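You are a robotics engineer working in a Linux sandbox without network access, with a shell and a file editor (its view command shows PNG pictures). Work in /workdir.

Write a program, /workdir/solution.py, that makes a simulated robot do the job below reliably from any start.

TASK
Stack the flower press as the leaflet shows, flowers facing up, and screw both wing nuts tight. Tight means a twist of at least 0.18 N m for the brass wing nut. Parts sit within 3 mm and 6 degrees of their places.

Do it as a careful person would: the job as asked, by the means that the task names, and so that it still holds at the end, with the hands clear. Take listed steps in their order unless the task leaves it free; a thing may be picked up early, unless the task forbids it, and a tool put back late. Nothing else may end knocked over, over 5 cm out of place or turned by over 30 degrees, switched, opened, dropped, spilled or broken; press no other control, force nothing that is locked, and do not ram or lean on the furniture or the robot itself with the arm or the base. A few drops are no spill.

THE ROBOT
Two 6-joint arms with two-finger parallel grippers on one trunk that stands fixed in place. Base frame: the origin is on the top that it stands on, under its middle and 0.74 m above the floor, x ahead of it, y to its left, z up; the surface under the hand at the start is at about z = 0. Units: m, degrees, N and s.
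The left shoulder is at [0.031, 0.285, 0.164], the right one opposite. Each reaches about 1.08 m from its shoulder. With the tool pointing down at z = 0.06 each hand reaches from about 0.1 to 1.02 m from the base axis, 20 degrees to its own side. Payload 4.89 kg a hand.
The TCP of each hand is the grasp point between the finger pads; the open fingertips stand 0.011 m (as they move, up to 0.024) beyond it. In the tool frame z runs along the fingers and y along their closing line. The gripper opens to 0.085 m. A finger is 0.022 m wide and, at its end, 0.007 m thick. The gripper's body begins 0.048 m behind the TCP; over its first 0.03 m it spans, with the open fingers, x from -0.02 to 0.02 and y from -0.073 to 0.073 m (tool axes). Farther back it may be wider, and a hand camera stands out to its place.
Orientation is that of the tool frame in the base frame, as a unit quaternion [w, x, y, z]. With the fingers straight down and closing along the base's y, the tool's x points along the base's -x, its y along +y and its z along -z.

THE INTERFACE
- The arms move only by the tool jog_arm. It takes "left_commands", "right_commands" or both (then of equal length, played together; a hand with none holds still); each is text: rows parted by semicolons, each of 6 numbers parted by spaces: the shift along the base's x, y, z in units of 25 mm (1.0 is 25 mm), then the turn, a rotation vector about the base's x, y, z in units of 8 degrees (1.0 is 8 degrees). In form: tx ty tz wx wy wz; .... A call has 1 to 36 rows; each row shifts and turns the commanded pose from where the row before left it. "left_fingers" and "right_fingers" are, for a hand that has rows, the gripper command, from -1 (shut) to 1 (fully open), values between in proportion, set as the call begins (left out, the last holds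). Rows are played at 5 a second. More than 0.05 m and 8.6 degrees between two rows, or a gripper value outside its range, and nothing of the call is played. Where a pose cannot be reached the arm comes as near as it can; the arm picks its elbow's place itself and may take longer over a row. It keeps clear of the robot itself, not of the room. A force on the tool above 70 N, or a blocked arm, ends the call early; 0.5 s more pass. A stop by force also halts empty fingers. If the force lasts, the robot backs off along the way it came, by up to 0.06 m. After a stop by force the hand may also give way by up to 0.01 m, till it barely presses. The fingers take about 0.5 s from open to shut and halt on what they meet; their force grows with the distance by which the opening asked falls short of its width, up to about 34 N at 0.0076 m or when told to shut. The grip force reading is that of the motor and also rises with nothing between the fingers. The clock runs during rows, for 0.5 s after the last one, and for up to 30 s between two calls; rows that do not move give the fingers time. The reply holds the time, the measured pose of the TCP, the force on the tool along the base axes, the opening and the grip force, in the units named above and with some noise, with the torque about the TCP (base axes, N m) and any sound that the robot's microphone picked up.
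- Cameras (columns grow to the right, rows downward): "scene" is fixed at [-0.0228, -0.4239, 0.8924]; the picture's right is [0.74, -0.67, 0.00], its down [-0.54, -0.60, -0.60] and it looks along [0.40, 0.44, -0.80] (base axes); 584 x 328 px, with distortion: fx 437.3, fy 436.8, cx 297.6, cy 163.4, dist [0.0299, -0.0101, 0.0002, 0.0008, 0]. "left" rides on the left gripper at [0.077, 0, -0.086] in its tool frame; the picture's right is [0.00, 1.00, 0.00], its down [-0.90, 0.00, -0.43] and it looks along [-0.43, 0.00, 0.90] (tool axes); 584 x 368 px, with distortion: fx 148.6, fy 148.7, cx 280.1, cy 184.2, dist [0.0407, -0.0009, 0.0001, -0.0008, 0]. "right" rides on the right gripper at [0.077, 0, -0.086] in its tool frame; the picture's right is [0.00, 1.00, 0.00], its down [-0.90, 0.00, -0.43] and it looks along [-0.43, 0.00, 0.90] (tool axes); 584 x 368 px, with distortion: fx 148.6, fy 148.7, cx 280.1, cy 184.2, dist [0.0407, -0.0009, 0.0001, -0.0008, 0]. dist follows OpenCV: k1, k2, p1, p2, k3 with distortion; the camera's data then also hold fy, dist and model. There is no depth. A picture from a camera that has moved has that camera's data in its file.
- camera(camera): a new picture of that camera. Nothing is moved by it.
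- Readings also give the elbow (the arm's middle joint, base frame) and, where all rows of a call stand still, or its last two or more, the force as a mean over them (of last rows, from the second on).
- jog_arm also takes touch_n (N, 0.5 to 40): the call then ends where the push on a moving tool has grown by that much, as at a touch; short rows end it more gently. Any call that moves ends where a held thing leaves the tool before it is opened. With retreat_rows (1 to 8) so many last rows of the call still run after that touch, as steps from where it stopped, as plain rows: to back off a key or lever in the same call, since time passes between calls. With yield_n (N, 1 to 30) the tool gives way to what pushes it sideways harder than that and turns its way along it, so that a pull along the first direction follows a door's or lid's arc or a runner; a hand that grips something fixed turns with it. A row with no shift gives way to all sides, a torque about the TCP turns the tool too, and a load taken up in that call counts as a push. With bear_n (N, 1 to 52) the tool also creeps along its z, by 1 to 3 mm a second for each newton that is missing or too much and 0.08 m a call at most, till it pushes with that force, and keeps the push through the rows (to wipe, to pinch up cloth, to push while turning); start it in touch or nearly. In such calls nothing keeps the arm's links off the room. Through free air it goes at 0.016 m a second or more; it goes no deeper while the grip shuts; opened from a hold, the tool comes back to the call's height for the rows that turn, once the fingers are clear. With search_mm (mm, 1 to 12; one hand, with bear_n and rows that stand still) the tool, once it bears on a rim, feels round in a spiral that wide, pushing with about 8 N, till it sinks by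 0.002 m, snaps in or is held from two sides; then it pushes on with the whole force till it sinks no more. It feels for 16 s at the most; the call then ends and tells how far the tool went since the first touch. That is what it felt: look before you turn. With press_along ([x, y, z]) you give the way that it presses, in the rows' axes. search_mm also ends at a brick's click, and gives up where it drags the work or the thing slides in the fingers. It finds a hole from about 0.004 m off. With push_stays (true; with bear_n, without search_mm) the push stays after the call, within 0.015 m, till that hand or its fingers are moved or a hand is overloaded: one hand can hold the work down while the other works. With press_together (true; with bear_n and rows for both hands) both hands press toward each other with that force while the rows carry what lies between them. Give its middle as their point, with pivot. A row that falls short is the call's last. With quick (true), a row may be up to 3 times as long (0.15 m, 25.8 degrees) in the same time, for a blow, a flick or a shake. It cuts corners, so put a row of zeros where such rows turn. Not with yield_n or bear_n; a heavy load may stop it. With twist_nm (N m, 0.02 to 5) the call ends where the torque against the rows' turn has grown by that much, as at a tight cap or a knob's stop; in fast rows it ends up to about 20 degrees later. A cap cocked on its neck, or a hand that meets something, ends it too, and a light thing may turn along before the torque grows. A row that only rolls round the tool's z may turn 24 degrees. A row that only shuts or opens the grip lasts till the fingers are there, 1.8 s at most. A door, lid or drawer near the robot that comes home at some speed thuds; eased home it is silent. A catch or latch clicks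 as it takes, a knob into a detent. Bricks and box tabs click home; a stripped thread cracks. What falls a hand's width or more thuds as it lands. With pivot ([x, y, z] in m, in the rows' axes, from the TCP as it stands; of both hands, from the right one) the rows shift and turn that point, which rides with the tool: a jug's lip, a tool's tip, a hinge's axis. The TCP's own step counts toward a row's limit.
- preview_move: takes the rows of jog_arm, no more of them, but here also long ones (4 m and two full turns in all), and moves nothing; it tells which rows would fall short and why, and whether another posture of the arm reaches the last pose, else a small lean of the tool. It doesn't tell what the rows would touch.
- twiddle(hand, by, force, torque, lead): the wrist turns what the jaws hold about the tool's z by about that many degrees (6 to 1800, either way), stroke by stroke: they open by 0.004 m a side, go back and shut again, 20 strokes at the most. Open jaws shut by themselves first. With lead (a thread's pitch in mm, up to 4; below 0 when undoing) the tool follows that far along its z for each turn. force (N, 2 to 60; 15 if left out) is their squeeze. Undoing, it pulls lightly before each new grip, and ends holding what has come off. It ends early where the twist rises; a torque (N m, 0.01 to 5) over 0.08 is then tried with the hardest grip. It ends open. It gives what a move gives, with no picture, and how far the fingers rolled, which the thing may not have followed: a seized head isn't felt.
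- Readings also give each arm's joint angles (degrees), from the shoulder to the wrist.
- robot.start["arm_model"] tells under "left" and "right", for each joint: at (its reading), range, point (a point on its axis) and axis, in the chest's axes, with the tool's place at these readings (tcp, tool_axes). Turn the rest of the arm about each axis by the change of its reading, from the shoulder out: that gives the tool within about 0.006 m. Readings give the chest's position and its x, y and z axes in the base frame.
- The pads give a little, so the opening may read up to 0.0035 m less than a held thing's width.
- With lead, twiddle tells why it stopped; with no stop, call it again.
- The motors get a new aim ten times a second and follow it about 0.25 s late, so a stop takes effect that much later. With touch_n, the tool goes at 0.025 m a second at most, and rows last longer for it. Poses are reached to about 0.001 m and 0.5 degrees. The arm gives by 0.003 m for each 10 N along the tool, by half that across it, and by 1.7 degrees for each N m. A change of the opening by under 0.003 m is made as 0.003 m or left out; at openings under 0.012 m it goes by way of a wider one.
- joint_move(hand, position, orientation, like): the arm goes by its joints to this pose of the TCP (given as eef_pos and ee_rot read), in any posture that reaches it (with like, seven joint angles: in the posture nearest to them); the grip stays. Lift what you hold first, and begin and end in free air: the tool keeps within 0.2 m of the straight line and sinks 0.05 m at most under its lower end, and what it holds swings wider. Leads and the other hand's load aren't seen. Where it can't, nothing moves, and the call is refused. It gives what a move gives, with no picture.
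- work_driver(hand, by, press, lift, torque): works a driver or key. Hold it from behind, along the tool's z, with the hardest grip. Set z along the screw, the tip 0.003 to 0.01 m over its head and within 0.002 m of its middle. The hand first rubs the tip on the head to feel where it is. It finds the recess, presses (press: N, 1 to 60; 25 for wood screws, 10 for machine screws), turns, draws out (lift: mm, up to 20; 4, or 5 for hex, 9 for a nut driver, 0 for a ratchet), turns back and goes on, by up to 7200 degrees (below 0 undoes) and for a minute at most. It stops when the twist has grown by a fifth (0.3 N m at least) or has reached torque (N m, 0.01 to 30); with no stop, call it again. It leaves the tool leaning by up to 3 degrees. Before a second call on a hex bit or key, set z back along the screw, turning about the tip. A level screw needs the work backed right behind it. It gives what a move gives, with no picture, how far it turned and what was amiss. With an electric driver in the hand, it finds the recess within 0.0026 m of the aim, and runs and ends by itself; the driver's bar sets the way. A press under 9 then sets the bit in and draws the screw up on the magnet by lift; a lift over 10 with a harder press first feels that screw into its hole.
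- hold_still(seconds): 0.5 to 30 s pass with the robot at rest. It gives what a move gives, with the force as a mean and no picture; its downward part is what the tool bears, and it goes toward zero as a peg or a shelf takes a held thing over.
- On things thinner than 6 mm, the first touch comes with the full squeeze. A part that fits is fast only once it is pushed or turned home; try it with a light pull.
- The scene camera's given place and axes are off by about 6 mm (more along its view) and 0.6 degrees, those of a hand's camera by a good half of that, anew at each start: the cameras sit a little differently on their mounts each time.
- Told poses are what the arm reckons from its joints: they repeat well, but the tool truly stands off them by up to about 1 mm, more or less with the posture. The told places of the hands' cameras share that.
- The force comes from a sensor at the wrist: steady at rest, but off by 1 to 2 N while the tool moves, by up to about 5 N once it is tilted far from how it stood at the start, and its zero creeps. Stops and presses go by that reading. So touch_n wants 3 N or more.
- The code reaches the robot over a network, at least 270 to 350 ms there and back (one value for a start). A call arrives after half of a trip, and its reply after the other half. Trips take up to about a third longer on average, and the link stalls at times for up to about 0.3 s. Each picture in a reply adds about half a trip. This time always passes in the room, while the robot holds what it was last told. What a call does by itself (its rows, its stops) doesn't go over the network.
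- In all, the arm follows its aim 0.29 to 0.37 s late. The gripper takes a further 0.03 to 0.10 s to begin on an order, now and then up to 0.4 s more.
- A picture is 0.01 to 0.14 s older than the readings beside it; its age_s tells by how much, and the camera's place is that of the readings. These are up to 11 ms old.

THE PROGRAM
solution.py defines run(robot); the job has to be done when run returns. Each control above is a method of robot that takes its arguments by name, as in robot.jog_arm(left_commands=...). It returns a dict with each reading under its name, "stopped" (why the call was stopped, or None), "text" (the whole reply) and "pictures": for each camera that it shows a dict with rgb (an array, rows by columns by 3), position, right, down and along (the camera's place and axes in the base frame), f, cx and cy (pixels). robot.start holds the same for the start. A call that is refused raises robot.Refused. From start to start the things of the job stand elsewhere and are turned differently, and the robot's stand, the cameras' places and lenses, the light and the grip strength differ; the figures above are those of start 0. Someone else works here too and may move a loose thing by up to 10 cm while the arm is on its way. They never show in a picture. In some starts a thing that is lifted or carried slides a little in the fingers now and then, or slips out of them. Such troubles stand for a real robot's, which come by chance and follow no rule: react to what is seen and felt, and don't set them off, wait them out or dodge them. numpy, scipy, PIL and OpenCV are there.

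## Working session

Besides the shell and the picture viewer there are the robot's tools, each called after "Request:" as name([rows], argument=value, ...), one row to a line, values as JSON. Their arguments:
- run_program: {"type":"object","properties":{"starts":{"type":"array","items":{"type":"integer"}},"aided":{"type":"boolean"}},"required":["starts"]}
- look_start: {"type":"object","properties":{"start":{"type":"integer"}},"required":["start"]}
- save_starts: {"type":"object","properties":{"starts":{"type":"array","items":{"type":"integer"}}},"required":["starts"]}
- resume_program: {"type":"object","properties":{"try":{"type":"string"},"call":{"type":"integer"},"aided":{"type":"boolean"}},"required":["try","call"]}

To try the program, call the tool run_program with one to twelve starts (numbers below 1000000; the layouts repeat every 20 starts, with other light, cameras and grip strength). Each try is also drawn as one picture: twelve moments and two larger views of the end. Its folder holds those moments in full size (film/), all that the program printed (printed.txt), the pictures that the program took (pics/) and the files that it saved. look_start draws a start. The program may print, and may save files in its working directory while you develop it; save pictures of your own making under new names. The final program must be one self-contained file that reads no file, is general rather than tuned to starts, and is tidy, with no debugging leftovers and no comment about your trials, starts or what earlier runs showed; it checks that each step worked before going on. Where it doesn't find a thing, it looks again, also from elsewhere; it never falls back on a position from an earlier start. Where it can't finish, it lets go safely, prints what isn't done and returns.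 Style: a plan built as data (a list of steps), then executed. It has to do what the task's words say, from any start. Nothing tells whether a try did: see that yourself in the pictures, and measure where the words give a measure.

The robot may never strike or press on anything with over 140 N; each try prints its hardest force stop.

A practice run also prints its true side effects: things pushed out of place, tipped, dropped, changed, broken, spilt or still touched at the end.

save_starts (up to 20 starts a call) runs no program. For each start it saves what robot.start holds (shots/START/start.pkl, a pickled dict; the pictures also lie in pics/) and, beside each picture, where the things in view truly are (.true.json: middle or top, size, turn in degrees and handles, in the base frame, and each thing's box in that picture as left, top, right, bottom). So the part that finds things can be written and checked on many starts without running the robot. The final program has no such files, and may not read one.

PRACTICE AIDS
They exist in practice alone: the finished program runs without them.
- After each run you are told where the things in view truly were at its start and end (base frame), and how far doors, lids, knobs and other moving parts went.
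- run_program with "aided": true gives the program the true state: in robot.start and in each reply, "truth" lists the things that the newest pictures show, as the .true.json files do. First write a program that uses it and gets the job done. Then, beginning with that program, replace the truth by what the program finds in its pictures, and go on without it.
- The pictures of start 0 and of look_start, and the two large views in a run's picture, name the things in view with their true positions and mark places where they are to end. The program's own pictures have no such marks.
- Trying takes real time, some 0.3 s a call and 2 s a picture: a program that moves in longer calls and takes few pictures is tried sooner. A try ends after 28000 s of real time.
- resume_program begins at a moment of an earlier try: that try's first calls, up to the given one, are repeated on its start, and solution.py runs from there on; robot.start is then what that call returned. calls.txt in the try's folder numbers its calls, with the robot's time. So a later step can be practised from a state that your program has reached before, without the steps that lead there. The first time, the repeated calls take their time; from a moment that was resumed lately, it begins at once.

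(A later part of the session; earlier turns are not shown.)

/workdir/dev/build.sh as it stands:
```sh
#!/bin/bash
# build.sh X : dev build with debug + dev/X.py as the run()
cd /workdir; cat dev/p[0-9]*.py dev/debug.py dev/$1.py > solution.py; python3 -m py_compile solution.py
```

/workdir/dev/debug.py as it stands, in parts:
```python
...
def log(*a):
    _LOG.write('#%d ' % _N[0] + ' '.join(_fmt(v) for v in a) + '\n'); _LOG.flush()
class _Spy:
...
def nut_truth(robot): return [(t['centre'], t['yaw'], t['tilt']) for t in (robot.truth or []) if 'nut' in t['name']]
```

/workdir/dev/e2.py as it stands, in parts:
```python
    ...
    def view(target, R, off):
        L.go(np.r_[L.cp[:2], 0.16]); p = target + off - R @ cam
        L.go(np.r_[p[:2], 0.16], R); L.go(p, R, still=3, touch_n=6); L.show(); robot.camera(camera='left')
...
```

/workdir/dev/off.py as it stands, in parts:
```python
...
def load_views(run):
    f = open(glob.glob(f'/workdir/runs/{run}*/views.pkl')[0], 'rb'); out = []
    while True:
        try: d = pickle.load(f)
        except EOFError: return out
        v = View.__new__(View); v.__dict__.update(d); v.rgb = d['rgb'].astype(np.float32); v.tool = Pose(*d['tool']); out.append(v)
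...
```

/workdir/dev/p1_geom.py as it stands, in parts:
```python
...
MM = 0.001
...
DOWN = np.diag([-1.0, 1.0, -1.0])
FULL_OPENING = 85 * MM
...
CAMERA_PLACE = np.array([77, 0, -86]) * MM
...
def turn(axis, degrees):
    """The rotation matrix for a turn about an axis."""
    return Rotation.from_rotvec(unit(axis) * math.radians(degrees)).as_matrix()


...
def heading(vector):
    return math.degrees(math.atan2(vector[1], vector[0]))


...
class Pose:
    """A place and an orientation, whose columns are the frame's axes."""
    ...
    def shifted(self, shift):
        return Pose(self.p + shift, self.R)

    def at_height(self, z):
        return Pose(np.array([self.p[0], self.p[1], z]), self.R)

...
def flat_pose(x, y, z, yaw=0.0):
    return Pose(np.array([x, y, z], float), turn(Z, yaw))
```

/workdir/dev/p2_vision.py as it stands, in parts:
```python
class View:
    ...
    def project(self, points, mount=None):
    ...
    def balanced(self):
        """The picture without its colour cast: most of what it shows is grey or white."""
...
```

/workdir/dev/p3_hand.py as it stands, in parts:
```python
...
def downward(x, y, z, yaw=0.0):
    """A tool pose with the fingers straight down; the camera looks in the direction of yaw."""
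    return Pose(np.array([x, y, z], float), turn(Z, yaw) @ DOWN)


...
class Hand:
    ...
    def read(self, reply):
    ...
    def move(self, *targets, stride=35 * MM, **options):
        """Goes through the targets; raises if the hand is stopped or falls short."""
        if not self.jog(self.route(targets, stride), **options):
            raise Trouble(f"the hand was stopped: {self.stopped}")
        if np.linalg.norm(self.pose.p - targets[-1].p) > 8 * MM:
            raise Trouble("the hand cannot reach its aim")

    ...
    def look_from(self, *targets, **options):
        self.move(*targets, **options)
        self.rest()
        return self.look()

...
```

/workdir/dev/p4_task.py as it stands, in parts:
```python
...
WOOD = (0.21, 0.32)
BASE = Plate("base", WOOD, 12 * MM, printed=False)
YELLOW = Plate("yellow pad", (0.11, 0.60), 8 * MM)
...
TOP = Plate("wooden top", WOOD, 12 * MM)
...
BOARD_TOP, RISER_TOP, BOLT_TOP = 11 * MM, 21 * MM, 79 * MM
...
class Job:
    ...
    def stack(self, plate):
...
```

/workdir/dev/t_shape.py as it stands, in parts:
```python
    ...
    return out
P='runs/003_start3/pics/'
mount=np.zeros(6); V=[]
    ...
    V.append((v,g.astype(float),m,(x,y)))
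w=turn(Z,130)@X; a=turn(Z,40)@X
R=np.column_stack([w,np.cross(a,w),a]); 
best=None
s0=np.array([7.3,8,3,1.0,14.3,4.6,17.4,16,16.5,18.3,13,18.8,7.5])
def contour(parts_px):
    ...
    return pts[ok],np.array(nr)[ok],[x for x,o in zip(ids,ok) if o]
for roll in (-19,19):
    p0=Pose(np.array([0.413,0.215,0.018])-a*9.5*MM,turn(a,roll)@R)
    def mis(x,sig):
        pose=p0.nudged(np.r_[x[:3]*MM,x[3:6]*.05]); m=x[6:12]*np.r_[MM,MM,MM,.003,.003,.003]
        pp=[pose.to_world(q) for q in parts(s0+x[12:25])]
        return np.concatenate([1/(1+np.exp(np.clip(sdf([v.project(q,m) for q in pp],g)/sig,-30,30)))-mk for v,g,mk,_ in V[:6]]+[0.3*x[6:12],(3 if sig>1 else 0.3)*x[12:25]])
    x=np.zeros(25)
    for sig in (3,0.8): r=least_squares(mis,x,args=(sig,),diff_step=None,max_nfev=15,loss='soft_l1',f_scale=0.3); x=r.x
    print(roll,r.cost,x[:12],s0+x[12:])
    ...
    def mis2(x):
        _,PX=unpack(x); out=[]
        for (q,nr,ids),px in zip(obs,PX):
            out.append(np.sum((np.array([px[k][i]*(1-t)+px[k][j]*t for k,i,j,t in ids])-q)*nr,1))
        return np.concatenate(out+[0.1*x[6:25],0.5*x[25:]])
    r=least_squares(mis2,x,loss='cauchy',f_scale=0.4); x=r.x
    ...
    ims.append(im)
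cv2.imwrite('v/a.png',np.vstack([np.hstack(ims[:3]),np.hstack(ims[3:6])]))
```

View /workdir/runs/005_start4/film.png

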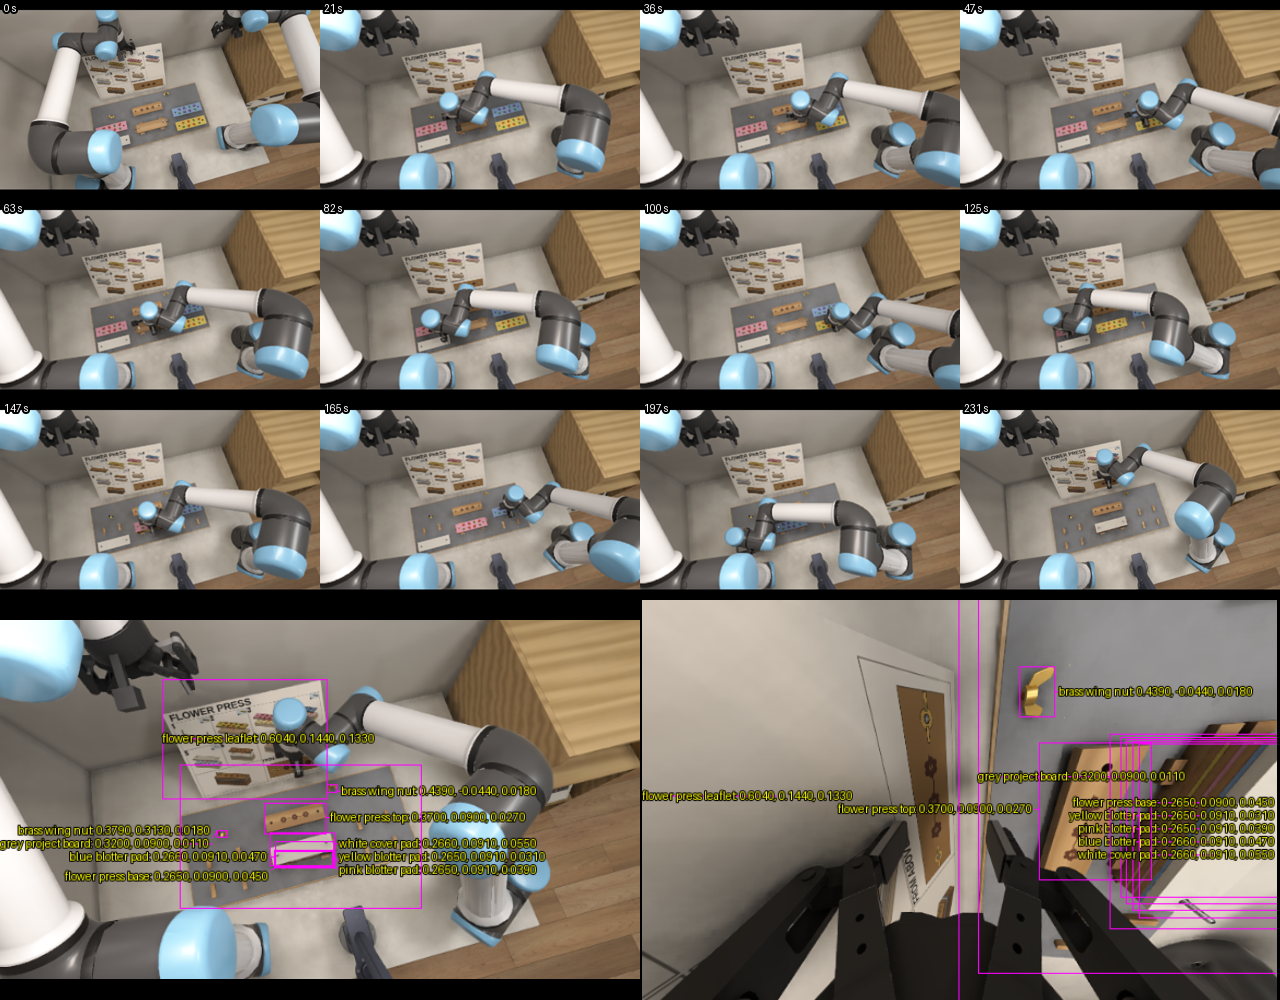

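```bash
cd /workdir
sed -i 's/BASE = Plate("base", WOOD, 12 \* MM/BASE = Plate("base", WOOD, 16 * MM/' dev/p4_task.py
cat >> dev/debug.py <<'EOF'
def resumed(robot, mount, bolts, top):
    robot = _Spy(robot)
    if 'arm_model' not in robot.start:
        robot.start = dict(robot.start, arm_model={'left': {'point': [[0.06, 0.42, 0]]}, 'right': {'point': [[0.06, -0.42, 0]]}})
    j = Job(robot); j.hand.mount[:] = np.array(mount) / 1000
    j.bolts = [np.array([*b, BOLT_TOP]) for b in bolts]; j.stack_top = top
    j.places[BASE] = flat_pose(*np.mean(j.bolts, axis=0)[:2], 0.027, heading(j.bolts[1] - j.bolts[0]))
    return robot, j
EOF
cat > dev/x2.py <<'EOF'
def run(robot):
    log(list(robot.start.keys()))
    robot, j = resumed(robot, [-1.31,1.73,-0.36,4.08,-9.61,-8.32], [(0.2651,0.0178),(0.2652,0.1619)], 0.059); h = j.hand
    j.places[TOP] = flat_pose(0.37, 0.09, 0.033, 90)
    j.stack(TOP)
    h.look_from(downward(0.38, 0.1, 0.25)); nuts = nut_truth(robot)
    n = np.array(min(nuts)[0]); log(nuts)
    for yaw, tilt, ht, back in ((-90, 30, 0.06, 0.03), (-60, 20, 0.07, 0.06), (-110, 36, 0.045, 0.05), (60, 25, 0.06, 0.05), (90, 36, 0.045, 0.05), (120, 30, 0.07, 0.02), (180, 20, 0.075, 0.01), (0, 10, 0.09, 0.02)):
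        R = turn(Z, yaw) @ turn(Y, -tilt) @ DOWN
        P = Pose(n + turn(Z, yaw) @ np.array([-back, 0, ht]) - R @ CAMERA_PLACE, R)
        h.move(h.pose.at_height(0.12), P.at_height(0.12), P.shifted(0.025 * Z), opening=FULL_OPENING)
        h.look_from(P, touch_n=6)
    h.move(h.pose.at_height(0.14), downward(0.35, 0.1, 0.2))
    log(nut_truth(robot))
EOF
dev/build.sh x2; python3 - <<'EOF'
exec(open('/workdir/dev/off.py').read())
last=None
for v in load_views('005'):
    t=[(x['centre'],x['foot_top_z']) for x in v.truth if 'nut' in x['name']]
    if len(t)==2 and t!=last: print(v.call,t); last=t
EOF
sed -n '133,137p' runs/005_start4/calls.txt
```

```text
5 [([0.378, 0.311, 0.019], [0.011, 0.026]), ([0.439, -0.047, 0.019], [0.011, 0.026])]
60 [([0.379, 0.313, 0.018], [0.005, 0.031]), ([0.439, -0.044, 0.018], [0.005, 0.031])]
133 224.4 s jog_arm
134 225.7 s jog_arm
135 227.1 s jog_arm
136 227.4 s camera
137 231.0 s jog_arm
```

Request:
resume_program(try="005_start4", call=135, aided=true)

```text
start 4: the program ran to its end; ended at 336 s after 58 calls; force stops 0; side effects: none; picture: runs/006_start4/film.png
truly, at the start (base frame, m): yellow blotter pad middle [0.22, -0.14, 0.025], turned -90.0 degrees; pink blotter pad middle [0.305, 0.32, 0.025], turned -90.0 degrees; blue blotter pad middle [0.305, -0.14, 0.025], turned -90.0 degrees; white cover pad middle [0.22, 0.32, 0.025], turned -90.0 degrees; flower press top middle [0.37, 0.09, 0.027], turned -90.0 degrees; brass wing nut middle [0.378, 0.311, 0.019], turned 64.0 degrees; brass wing nut middle [0.439, -0.047, 0.019], turned -86.0 degrees; flower press leaflet middle [0.594, 0.145, 0.133], turned -93.0 degrees; grey project board middle [0.32, 0.09, 0.011], turned -90.0 degrees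; flower press base middle [0.265, 0.09, 0.045], turned -90.0 degrees
truly, at the end (base frame, m): yellow blotter pad middle [0.265, 0.091, 0.031], turned -90.0 degrees; pink blotter pad middle [0.265, 0.091, 0.039], turned -90.0 degrees; blue blotter pad middle [0.266, 0.091, 0.047], turned -90.0 degrees; white cover pad middle [0.266, 0.091, 0.055], turned -90.0 degrees; flower press top middle [0.265, 0.091, 0.065], turned -90.0 degrees; brass wing nut middle [0.379, 0.313, 0.018], turned 64.0 degrees; brass wing nut middle [0.439, -0.044, 0.018], turned -86.0 degrees; grey project board middle [0.32, 0.09, 0.011], turned -90.0 degrees; flower press base middle [0.265, 0.09, 0.045], turned -90.0 degrees; flower press leaflet middle [0.594, 0.145, 0.133], turned -93.0 degrees
```

```bash
cd /workdir
cut -c1-200 runs/006_start4/dev_log.txt; tail -2 runs/006_start4/calls.txt
python3 - <<'EOF'
s=open('dev/t_shape.py').read()
a=s.index("P='runs/003"); b=s.index("w=turn(Z,130)")
s=s[:a]+'''exec(open('/workdir/dev/off.py').read())
V=[]
for v in load_views('006')[-8:]:
    x,y=v.project(np.array([0.379,0.313,0.018])).astype(int); h=50
    g=np.array([[i,j] for j in range(max(y-h,0),y+h,2) for i in range(max(x-h,0),x+h,2)])
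    im=v.balanced()
    d=(im[...,1]-im[...,2]-1.0*(im[...,0]-im[...,1]))/(im.mean(2)+15)
    V.append((v,g.astype(float),np.clip(d/0.3,0,1)[g[:,1],g[:,0]],(x,y)))
M0=V[0][0].mount.copy()
'''+s[b:]
s=s.replace("w=turn(Z,130)@X; a=turn(Z,40)@X","w=turn(Z,64)@X; a=turn(Z,SG)@X").replace("[0.413,0.215,0.018]","[0.379,0.313,0.0185]")
s=s.replace("for roll in (-19,19):","for roll,SG in ((-19,154),(19,154),(-19,-26),(19,-26)):\n    a=turn(Z,SG)@X; R=np.column_stack([w,np.cross(a,w),a])").replace("best=None","best=None").replace("w=turn(Z,64)@X; a=turn(Z,SG)@X","w=turn(Z,64)@X; a=turn(Z,154)@X")
s=s.replace("m=x[6:12]*np.r_[MM,MM,MM,.003,.003,.003]","m=M0+0.02*x[6:12]*np.r_[MM,MM,MM,.003,.003,.003]")
s=s.replace("V[:6]]","V]").replace("max_nfev=15","max_nfev=5").replace("s0=np.array([7.3,8,3,1.0,14.3,4.6,17.4,16,16.5,18.3,13,18.8,7.5])","s0=np.array([7.5,8,3.4,1.0,14.5,4.6,17.4,16,16,18.3,11.5,18.4,8.7])")
s=s.replace("np.vstack([np.hstack(ims[:3]),np.hstack(ims[3:6])])","np.vstack([np.hstack(ims[:4]),np.hstack(ims[4:8])])").replace("0.5*x[25:]","1.5*x[25:]")
open('dev/t_shape2.py','w').write(s)
EOF
time python3 dev/t_shape2.py
```

```text
#0 (stopped text clock left_eef_pos left_ee_rot left_force left_mean force left_torque left_grip_width left_grasp_force left_joint angles left_elbow right_eef_pos right_ee_rot right_force right_mean f
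#3 wooden top seen [0.3697 0.0895 0.0329] 89.89 0.5841 0.9857
#9 grip 0.052 [-0.6000 0.1000 0.4000] [-0.0003 -0.0010 -0.0001]
#12 held [-0.0009 0.0003 -0.0011] [-0.1669 0.2876 -0.0893] 0.875
#16 settled [-0.0000 0.0004 -0.0002] [-0.2431 0.0811 0.0398] [0.1000 0.3000 -0.4000]
#17   STOP jog_arm stopped in row 9 (right hand): the force on the tool changed by as much as was asked; the commanded pose now lies on the row's line, as far along as t
#17 down False [-0.0001 0.0005 -0.0001] [0.1000 0.0000 1.00] [-0.0400 0.0100 0.0100]
#18 rest [-0.0001 0.0005 -0.0001] [-0.1000 0.2000 0.9000] [-0.0100 -0.0300 0.0000]
#22 placed [0.0000 0.0004 -0.0004] -0.04639 3.798 0.931
#25 (((0.379 0.313 0.018) 64 90) ((0.439 -0.044 0.018) -86 90))
#58 (((0.379 0.313 0.018) 64 90) ((0.439 -0.044 0.018) -86 90))
192 332.1 s camera
193 335.4 s jog_arm
-19 448.8457545929833 [-2.92  1.35 -2.25 -6.22  3.53 -0.5  -0.58 -0.16  0.31  0.07 -0.16 -0.07] [ 0.46  9.72  4.26  1.15 16.1  -0.49 12.53 13.12 11.97 13.77 11.47 13.16 14.01]
19 351.930677736722 [-2.21  1.44 -0.99 -0.68  1.29 -0.36 -0.27 -1.47  0.09  0.31 -0.07 -0.02] [-0.14 10.61  3.71  2.56 17.77 -3.1  13.79 12.81 13.83 13.04 11.54 14.05 14.08]
-19 139.3797512636217 [  1.    -0.18  -0.    -0.02   0.37   0.    -0.39 -14.72   0.38   0.16  -0.02  -0.06] [ 6.78  8.16  2.75  1.14 14.67  4.76 17.36 16.29 15.63 18.42 11.29 18.17  9.05]
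19 139.7127463737878 [  1.    -0.22  -0.04 -11.93   6.11   0.12  -0.39 -14.05   0.41   0.16  -0.02  -0.06] [ 6.8   8.16  2.83  1.16 14.59  4.72 17.39 16.17 16.2  18.06 11.44 18.34  9.07]
0.19849313805170993 [  0.75  -0.07  -0.64   0.17   0.04   0.1    0.13 -27.46  36.74  -0.24   1.56  -0.17] [ 7.52  8.68  3.5   0.88 14.84  5.   17.29 16.45 15.54 18.63 11.   18.47  9.29] [-0.53  0.12 -0.58  0.7  -0.39  0.32 -0.65  0.01 -0.36 -0.04 -0.17  0.03  0.13 -0.16 -0.64  0.09]
[371.21 317.11  17.88] [[ 0.41  0.14  0.9 ]
 [ 0.85  0.28 -0.43]
 [-0.32  0.95 -0.01]]
real	0m36.553s
user	0m48.620s
sys	0m0.356s
```

View /workdir/v/a.png

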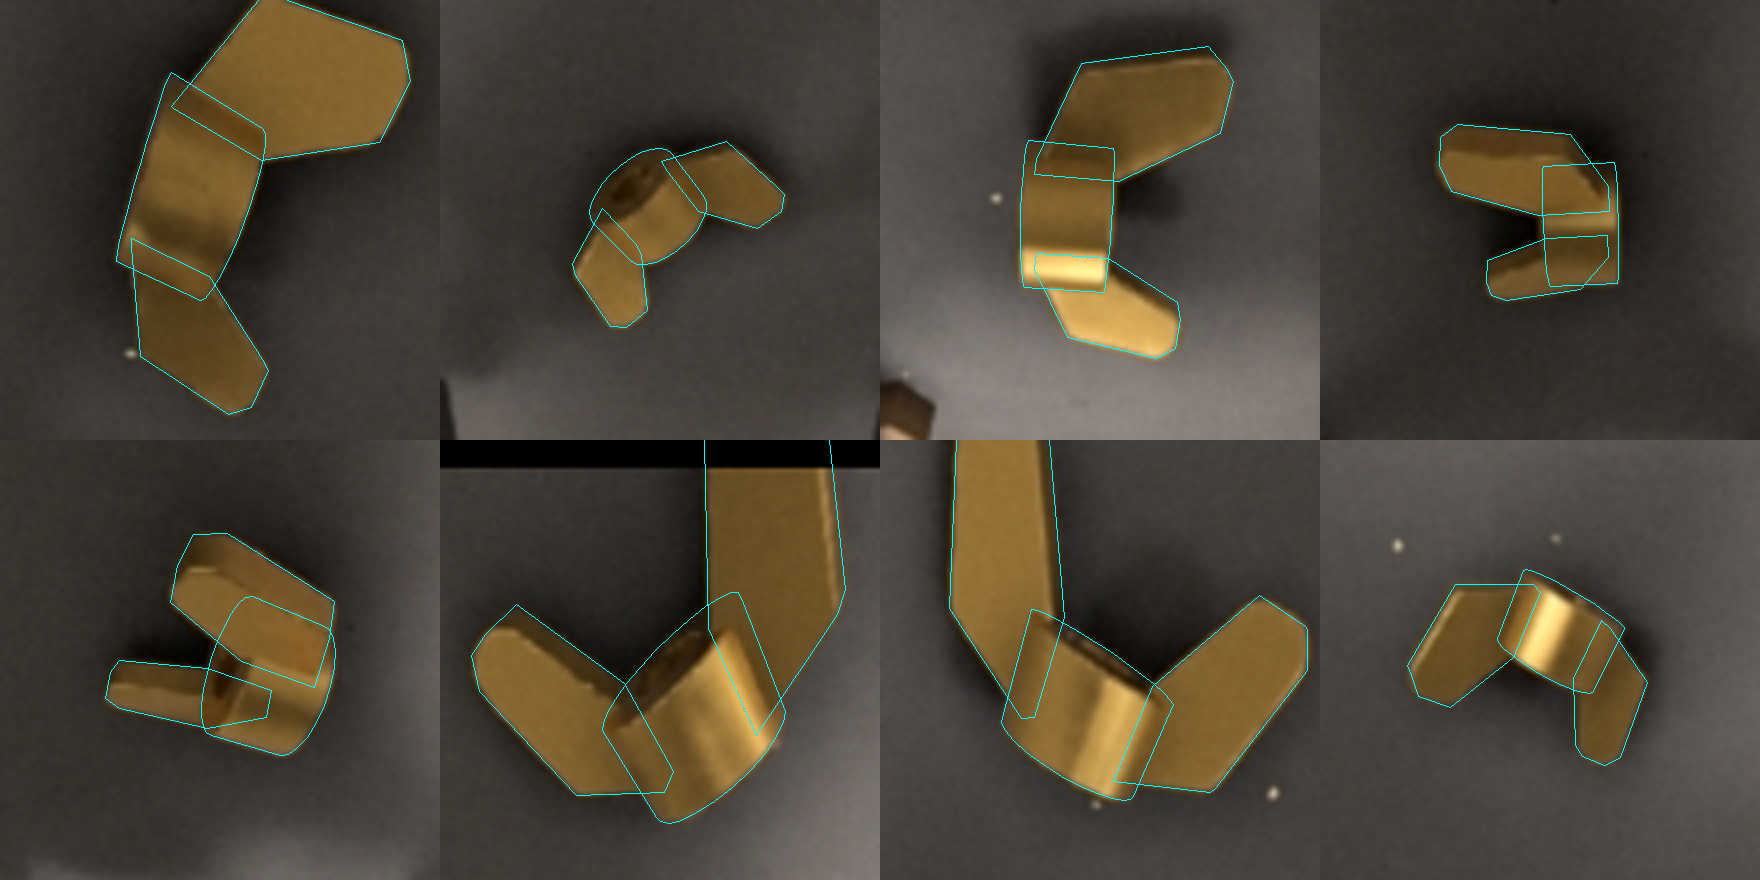

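```bash
cd /workdir; ls; ls dev runs; wc -l dev/*.py; cat dev/build.sh
```

```text
__pycache__
dev
pics
runs
shots
solution.py
start0
v
dev:
build.sh
debug.py
e1.py
e2.py
e3.py
lib0.py
mont.py
mounts.pkl
off.py
p1_geom.py
p2_vision.py
p3_hand.py
p4_task.py
t_cal.py
t_col.py
t_find.py
t_shape.py
t_shape2.py
x1.py
x2.py

runs:
002_start0
003_start3
004_start1
004_start13
004_start8
005_start4
006_start4
   42 dev/debug.py
   16 dev/e1.py
   34 dev/e2.py
   25 dev/e3.py
   49 dev/lib0.py
   16 dev/mont.py
   21 dev/off.py
   98 dev/p1_geom.py
  270 dev/p2_vision.py
  120 dev/p3_hand.py
  113 dev/p4_task.py
   35 dev/t_cal.py
   50 dev/t_col.py
   19 dev/t_find.py
   80 dev/t_shape.py
   78 dev/t_shape2.py
   11 dev/x1.py
   14 dev/x2.py
 1091 total
#!/bin/bash
# build.sh X : dev build with debug + dev/X.py as the run()
cd /workdir; cat dev/p[0-9]*.py dev/debug.py dev/$1.py > solution.py; python3 -m py_compile solution.py
```

```bash
cd /workdir; cat dev/p1_geom.py dev/p2_vision.py
```

```text
"""Stack the flower press as its leaflet shows and screw both wing nuts tight."""
import math
from dataclasses import dataclass, field

import cv2
import numpy as np
from scipy.optimize import least_squares
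from scipy.spatial.transform import Rotation

MM = 0.001
X, Y, Z = np.eye(3)

# The kit.
PLATE_LENGTH, PLATE_WIDTH = 180 * MM, 52 * MM
HOLE_OFFSET, HOLE_RADIUS = 72 * MM, 3.7 * MM

# The hand, in its tool frame.
DOWN = np.diag([-1.0, 1.0, -1.0])
FULL_OPENING = 85 * MM
FINGER_HALF_WIDTH = 11 * MM
CAMERA_PLACE = np.array([77, 0, -86]) * MM
CAMERA_AXES = np.array([[0, -0.9028, -0.43], [1, 0, 0], [0, -0.43, 0.9028]])


def turn(axis, degrees):
    """The rotation matrix for a turn about an axis."""
    return Rotation.from_rotvec(unit(axis) * math.radians(degrees)).as_matrix()


def from_rotvec(vector):
    return Rotation.from_rotvec(vector).as_matrix()


def to_rotvec(matrix):
    """The rotation vector of a matrix, in degrees."""
    return Rotation.from_matrix(matrix).as_rotvec(degrees=True)


def unit(vector):
    vector = np.asarray(vector, float)
    return vector / np.maximum(np.linalg.norm(vector, axis=-1, keepdims=True), 1e-12)


def heading(vector):
    return math.degrees(math.atan2(vector[1], vector[0]))


def wrap(degrees, period=360.0):
    return (degrees + period / 2) % period - period / 2


def tip_reach(opening):
    """How far the fingertips stand beyond the TCP; they swing forward as they shut."""
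    swing = 37 * MM - (FULL_OPENING - opening) / 2
    return math.sqrt((57.5 * MM) ** 2 - swing ** 2) - 33 * MM


@dataclass
class Pose:
    """A place and an orientation, whose columns are the frame's axes."""
    p: np.ndarray
    R: np.ndarray = field(default_factory=lambda: np.eye(3))

    def __matmul__(self, other):
        return Pose(self.p + self.R @ other.p, self.R @ other.R)

    def inverse(self):
        return Pose(-self.R.T @ self.p, self.R.T)

    def to_world(self, points):
        return np.asarray(points) @ self.R.T + self.p

    def to_local(self, points):
        return (np.asarray(points) - self.p) @ self.R

    def nudged(self, step):
        """Shifted by step[:3] and turned about its own origin by step[3:] (radians)."""
        return Pose(self.p + step[:3], from_rotvec(step[3:]) @ self.R)

    def shifted(self, shift):
        return Pose(self.p + shift, self.R)

    def at_height(self, z):
        return Pose(np.array([self.p[0], self.p[1], z]), self.R)

    @property
    def yaw(self):
        return heading(self.R[:, 0])

    @property
    def tilt(self):
        return math.degrees(math.acos(np.clip(self.R[2, 2], -1, 1)))


def flat_pose(x, y, z, yaw=0.0):
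    return Pose(np.array([x, y, z], float), turn(Z, yaw))


class View:
    """A picture of a hand's camera, tied to the tool pose at which it was taken."""

    def __init__(self, picture, tcp, opening, mount):
        self.rgb = picture["rgb"].astype(np.float32)
        self.size = np.array(self.rgb.shape[1::-1])
        self.focal = np.array([picture["f"], picture.get("fy", picture["f"])])
        self.centre = np.array([picture["cx"], picture["cy"]])
        self.dist = np.array(picture.get("dist", np.zeros(5)), float)
        axes = np.column_stack([picture["right"], picture["down"], picture["along"]])
        self.tool = Pose(np.array(tcp), Rotation.from_matrix(axes @ CAMERA_AXES.T).as_matrix())
        self.opening = opening
        self.mount = mount

    def camera(self, mount=None):
        mount = self.mount if mount is None else mount
        return self.tool @ Pose(CAMERA_PLACE, CAMERA_AXES).nudged(mount)

    def project(self, points, mount=None):
        local = self.camera(mount).to_local(points)
        depth = np.maximum(local[..., 2], 1e-3)
        x, y = np.clip(local[..., 0] / depth, -3, 3), np.clip(local[..., 1] / depth, -3, 3)
        k1, k2, p1, p2, k3 = self.dist
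        r2 = x * x + y * y
        radial = 1 + r2 * (k1 + r2 * (k2 + r2 * k3))
        u = x * radial + 2 * p1 * x * y + p2 * (r2 + 2 * x * x)
        v = y * radial + 2 * p2 * x * y + p1 * (r2 + 2 * y * y)
        return np.stack([u, v], -1) * self.focal + self.centre

    def sample(self, pixels, image=None):
        """Interpolated values at an array of rows by columns by 2 pixel places."""
        image = self.rgb if image is None else image
        return cv2.remap(image, pixels.astype(np.float32), None, cv2.INTER_CUBIC,
                         borderMode=cv2.BORDER_REPLICATE)

    def balanced(self):
        """The picture without its colour cast: most of what it shows is grey or white."""
        colours = self.rgb[: self.size[1] * 2 // 3 : 2, ::2].reshape(-1, 3)
        colours = tint(colours[(colours.min(axis=1) > 45) & (colours.max(axis=1) < 250)])[:, :2]
        cast = np.zeros(2)
        for spread in (0.25, 0.15, 0.08, 0.08):
            near = np.linalg.norm(colours - cast, axis=1) < spread
            cast = np.median(colours[near], axis=0) if near.any() else cast
        return self.rgb * np.exp([-cast[0], 0, cast[1]]).astype(np.float32)

    def sees(self, points, border=4):
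        """Which points lie inside the picture and are not hidden by the hand itself."""
        pixels = self.project(points)
        seen = np.all((pixels > border) & (pixels < self.size - 1 - border), axis=-1)
        seen &= self.camera().to_local(points)[..., 2] > 0.01
        eye = CAMERA_PLACE + self.mount[:3]
        rays = self.tool.to_local(points) - eye
        tip, inner = tip_reach(self.opening) + 3 * MM, self.opening / 2 - 3 * MM
        for x, front in ((20 * MM, -15 * MM), (12 * MM, tip), (0, tip), (-12 * MM, tip)):
            share = (x - eye[0]) / np.minimum(rays[..., 0], -1e-9)
            side = np.abs(eye[1] + share * rays[..., 1])
            ahead = eye[2] + share * rays[..., 2]
            outer = inner + 18 * MM + np.clip(tip - 20 * MM - ahead, 0, 40 * MM)
            fingers = (ahead < front) & (side > inner) & (side < outer)
            body = (ahead < -32 * MM) & (side < outer)
            seen &= ~((share < 1) & (fingers | body))
        return seen


def plate_outline():
    """Points on the edges of a plate's upper face, with the directions that lead off it."""
    points, outward = [], []
    for sign in (-1, 1):
        for x in np.linspace(-0.47, 0.47, 28) * PLATE_LENGTH:
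            points.append([x, sign * PLATE_WIDTH / 2, 0])
            outward.append(sign * Y)
        for y in np.linspace(-0.42, 0.42, 12) * PLATE_WIDTH:
            points.append([sign * PLATE_LENGTH / 2, y, 0])
            outward.append(sign * X)
        for angle in range(0, 360, 30):
            radial = turn(Z, angle) @ X
            points.append(sign * HOLE_OFFSET * X + HOLE_RADIUS * radial)
            outward.append(-radial)
    return np.array(points), np.array(outward)


OUTLINE, OUTWARD = plate_outline()
ON_HOLE = np.abs(OUTLINE[:, 1]) < HOLE_RADIUS * 1.01
ON_HOLE &= np.abs(OUTLINE[:, 0]) < HOLE_OFFSET + HOLE_RADIUS * 1.01
EDGE_BIAS = 0.2  # pixels by which blur may make a bright face look larger or smaller


@dataclass
class Edges:
    """Where a view shows points of a plate's outline, measured across the edge."""
    view: View
    index: np.ndarray
    pixels: np.ndarray
    normals: np.ndarray
    expected: int

    def misfit(self, pose, mount=None):
        drawn = self.view.project(pose.to_world(OUTLINE[self.index]), mount)
        return np.sum((drawn - self.pixels) * self.normals, axis=1)


def find_edges(view, pose, thickness, reach, use=True):
    """Looks up to reach metres either way for the first colour step off the plate's face."""
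    points, outward = pose.to_world(OUTLINE), OUTWARD @ pose.R.T
    pixels = view.project(points)
    along = unit(view.project(points + MM * np.cross(pose.R[:, 2], outward)) - pixels)
    across = view.project(points + MM * outward) - pixels
    normals = unit(across - along * np.sum(across * along, axis=1, keepdims=True))
    scale = np.sum(across * normals, axis=1) / MM
    flank = np.sum((view.project(points - thickness * pose.R[:, 2]) - pixels) * normals, axis=1)
    usable = use & view.sees(points) & view.sees(points + 2 * MM * outward) & (scale > 200)
    if reach < 2 * MM:
        usable &= np.where(ON_HOLE, scale * HOLE_RADIUS > 2.2, (flank < 0.3) | (flank > 3.5))
    else:
        usable &= ~ON_HOLE
    steps = np.arange(-16, 16.01, 0.25)
    line = pixels[:, None] + steps[:, None] * normals[:, None]
    spread = np.where(ON_HOLE, 0.3, 1.0)[:, None, None] * along[:, None]
    profile = sum(view.sample(line + k * spread) for k in (-1, 0, 1)) / 3
    profile = cv2.GaussianBlur(profile, (15, 1), 2.0)
    slope = np.linalg.norm(np.gradient(profile, steps, axis=1), axis=2)
    window = np.abs(steps) <= np.clip(reach * scale, 1.5, 14)[:, None]
    peak = np.zeros_like(window)
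    peak[:, 1:-1] = (slope[:, 1:-1] >= slope[:, :-2]) & (slope[:, 1:-1] > slope[:, 2:])
    strongest = np.max(slope * window, axis=1, keepdims=True)
    peak &= window & (slope > np.maximum(6.0, 0.45 * strongest))
    index = np.flatnonzero(usable & peak.any(axis=1))
    at = np.argmax(peak[index], axis=1)
    before, top, after = (slope[index, at + k] for k in (-1, 0, 1))
    offset = steps[at] + 0.125 * (before - after) / (before - 2 * top + after)
    found = pixels[index] + offset[:, None] * normals[index]
    return Edges(view, index, found, normals[index], int(usable.sum()))


def fit_plate(views, pose, thickness, slack, reaches=(12 * MM, 4 * MM, 1.5 * MM, MM), use=True):
    """Fits a plate's upper face to the views. Slack is the expected error of each of the
    pose's six numbers. Returns the pose and the share of its outline that the views confirm."""
    state, slack = np.zeros(7), np.array([*slack, EDGE_BIAS])
    for reach in reaches:
        edges = [find_edges(view, pose.nudged((state * slack)[:6]), thickness, reach, use)
                 for view in views]

        def misfit(share):
            step = share * slack
            moved = pose.nudged(step[:6])
            return np.concatenate([e.misfit(moved) + step[6] for e in edges] + [0.3 * share])

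        blur = 1.0 if reach > 2 * MM else 0.3
        fit = least_squares(misfit, state, loss="cauchy", f_scale=blur)
        state = fit.x
    confirmed = np.sum(np.abs(fit.fun[:-7]) < 0.6)
    return pose.nudged((state * slack)[:6]), confirmed / max(sum(e.expected for e in edges), 30)


def calibrate(views, plates, mount):
    """Finds how the camera really sits on the hand, from level plates (pose, thickness) seen in
    many views. Changes mount in place and returns the plates' poses and the median misfit."""
    poses = [pose for pose, _ in plates]
    units = np.array([MM, MM, MM, 0.01, 0.01, 0.01])
    for reach in (8 * MM, 4 * MM, 1.5 * MM, MM):
        edges = [(k, find_edges(view, pose, plates[k][1], reach))
                 for k, pose in enumerate(poses) for view in views]
        edges = [(k, e) for k, e in edges if len(e.index) > 8]

        def moved(state):
            return [pose.nudged(units * [x, y, 0, 0, 0, yaw])
                    for pose, (x, y, yaw) in zip(poses, state[7:].reshape(-1, 3))]

        def misfit(state):
            now, trial = moved(state), mount + state[:6] * units
            return np.concatenate([e.misfit(now[k], trial) + state[6] for k, e in edges]
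                                  + [0.01 * state])

        fit = least_squares(misfit, np.zeros(7 + 3 * len(poses)), loss="cauchy",
                            f_scale=1.0 if reach > 2 * MM else 0.3)
        mount += fit.x[:6] * units
        poses = moved(fit.x)
    return poses, float(np.median(np.abs(fit.fun)))


def tint(rgb):
    """A colour's log ratios red over green and green over blue, and its log brightness."""
    logs = np.log(np.maximum(rgb, 0) + 3)
    return np.stack([logs[..., 0] - logs[..., 1], logs[..., 1] - logs[..., 2], logs.mean(-1)], -1)


class Map:
    """A level plane of the work area as seen from above, pieced together from views."""

    CELL = 2 * MM

    def __init__(self, views, z, low, high):
        xs, ys = (np.arange(a, b, self.CELL) for a, b in zip(low, high))
        self.points = np.stack([*np.meshgrid(xs, ys, indexing="ij"),
                                np.full((len(xs), len(ys)), z)], -1)
        self.rgb = np.zeros(self.points.shape, np.float32)
        steepest = np.zeros(self.points.shape[:2])
        for view in views:
            steep = unit(view.camera().p - self.points)[..., 2] * view.sees(self.points)
            better = steep > steepest
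            self.rgb[better] = view.sample(view.project(self.points), view.balanced())[better]
            steepest = np.maximum(steep, steepest)
        self.seen = steepest > 0.4
        self.tint = tint(self.rgb)

    def likeness(self, colour):
        """How much each cell looks like a plate of this tint; a neutral one has to be bright."""
        distance = np.linalg.norm(self.tint[..., :2] - colour, axis=-1)
        if np.linalg.norm(colour) < 0.1:
            return 2 * self.tint[..., 2] - 10 * np.maximum(distance - 0.06, 0)
        return np.exp(-0.5 * (distance / (0.05 + 0.12 * np.linalg.norm(colour))) ** 2)

    def plates(self, colour, count):
        """The poses of the best plate-shaped patches of a tint, best first."""
        likeness = self.likeness(colour).astype(np.float32)
        likeness[~self.seen] = np.median(likeness[self.seen])
        rows, columns = likeness.shape
        side = int(math.hypot(rows, columns))
        length, width = (int(size / self.CELL) for size in (PLATE_LENGTH, PLATE_WIDTH))
        best, yaws = np.zeros_like(likeness), np.zeros_like(likeness)
        for yaw in range(0, 180, 5):
            warp = cv2.getRotationMatrix2D((columns / 2, rows / 2), 90 - yaw, 1)
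            warp[:, 2] += (side - columns) / 2, (side - rows) / 2
            turned = cv2.warpAffine(likeness, warp, (side, side), borderMode=cv2.BORDER_REPLICATE)
            inside = cv2.blur(turned, (length - 5, width - 5))
            flanks, ends = cv2.blur(turned, (length - 5, 3)), cv2.blur(turned, (3, width - 5))
            around = [np.roll(flanks, k * (width // 2 + 4), 0) for k in (-1, 1)]
            around += [np.roll(ends, k * (length // 2 + 7), 1) for k in (-1, 1)]
            score = inside - (np.max(around, 0) + np.mean(around, 0)) / 2
            score = cv2.warpAffine(score, warp, (columns, rows), flags=cv2.WARP_INVERSE_MAP)
            yaws[score > best] = yaw
            best = np.maximum(best, score)
        best *= self.seen
        found = []
        while len(found) < count and best.max() > 0.2:
            cell = np.unravel_index(np.argmax(best), best.shape)
            found.append(flat_pose(*self.points[cell], yaws[cell]))
            away = np.abs(found[-1].to_local(self.points))
            best[(away[..., 0] < 0.8 * PLATE_LENGTH) & (away[..., 1] < 0.8 * PLATE_WIDTH)] = 0
        return found


def shows_flowers(views, pose):
    """Whether the middle strip of a plate's face carries a print."""
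    spots = [[[x, y, 0] for x in np.linspace(-40, 40, 41)] for y in (-9, -5, 0, 5, 9)]
    points = pose.to_world(np.array(spots) * MM)
    view = max(views, key=lambda v: v.sees(points).mean() / np.linalg.norm(v.camera().p - pose.p))
    colours = tint(view.sample(view.project(points)))[view.sees(points)]
    if len(colours) < 50:
        return False
    off = np.abs(colours - np.median(colours, axis=0)) / [0.1, 0.15, 0.25]
    return np.mean(off.max(axis=1) > 1) > 0.1


def bolt_tip(view, guess):
    """The middle of a steel bolt's tip that is seen from straight above, against the wood."""
    steps = np.linspace(-7, 7, 57) * MM
    offsets = np.stack([*np.meshgrid(steps, steps), np.zeros((57, 57))], -1)
    radius = np.linalg.norm(offsets, axis=-1)
    for _ in range(4):
        rgb = view.sample(view.project(guess + offsets), view.balanced())
        warmth = rgb[..., 0] - rgb[..., 2]
        wood = np.median(warmth[(radius > 6 * MM) & (radius < 7 * MM)])
        steel = np.clip((0.8 - warmth / max(wood, 10)) / 0.6, 0, 1) * (radius < 6 * MM)
        if not 12 < steel.sum() * (steps[1] - steps[0]) ** 2 / MM ** 2 < 60:
            return None
        guess = guess + np.tensordot(steel, offsets, 2) / steel.sum()
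    return guess
```

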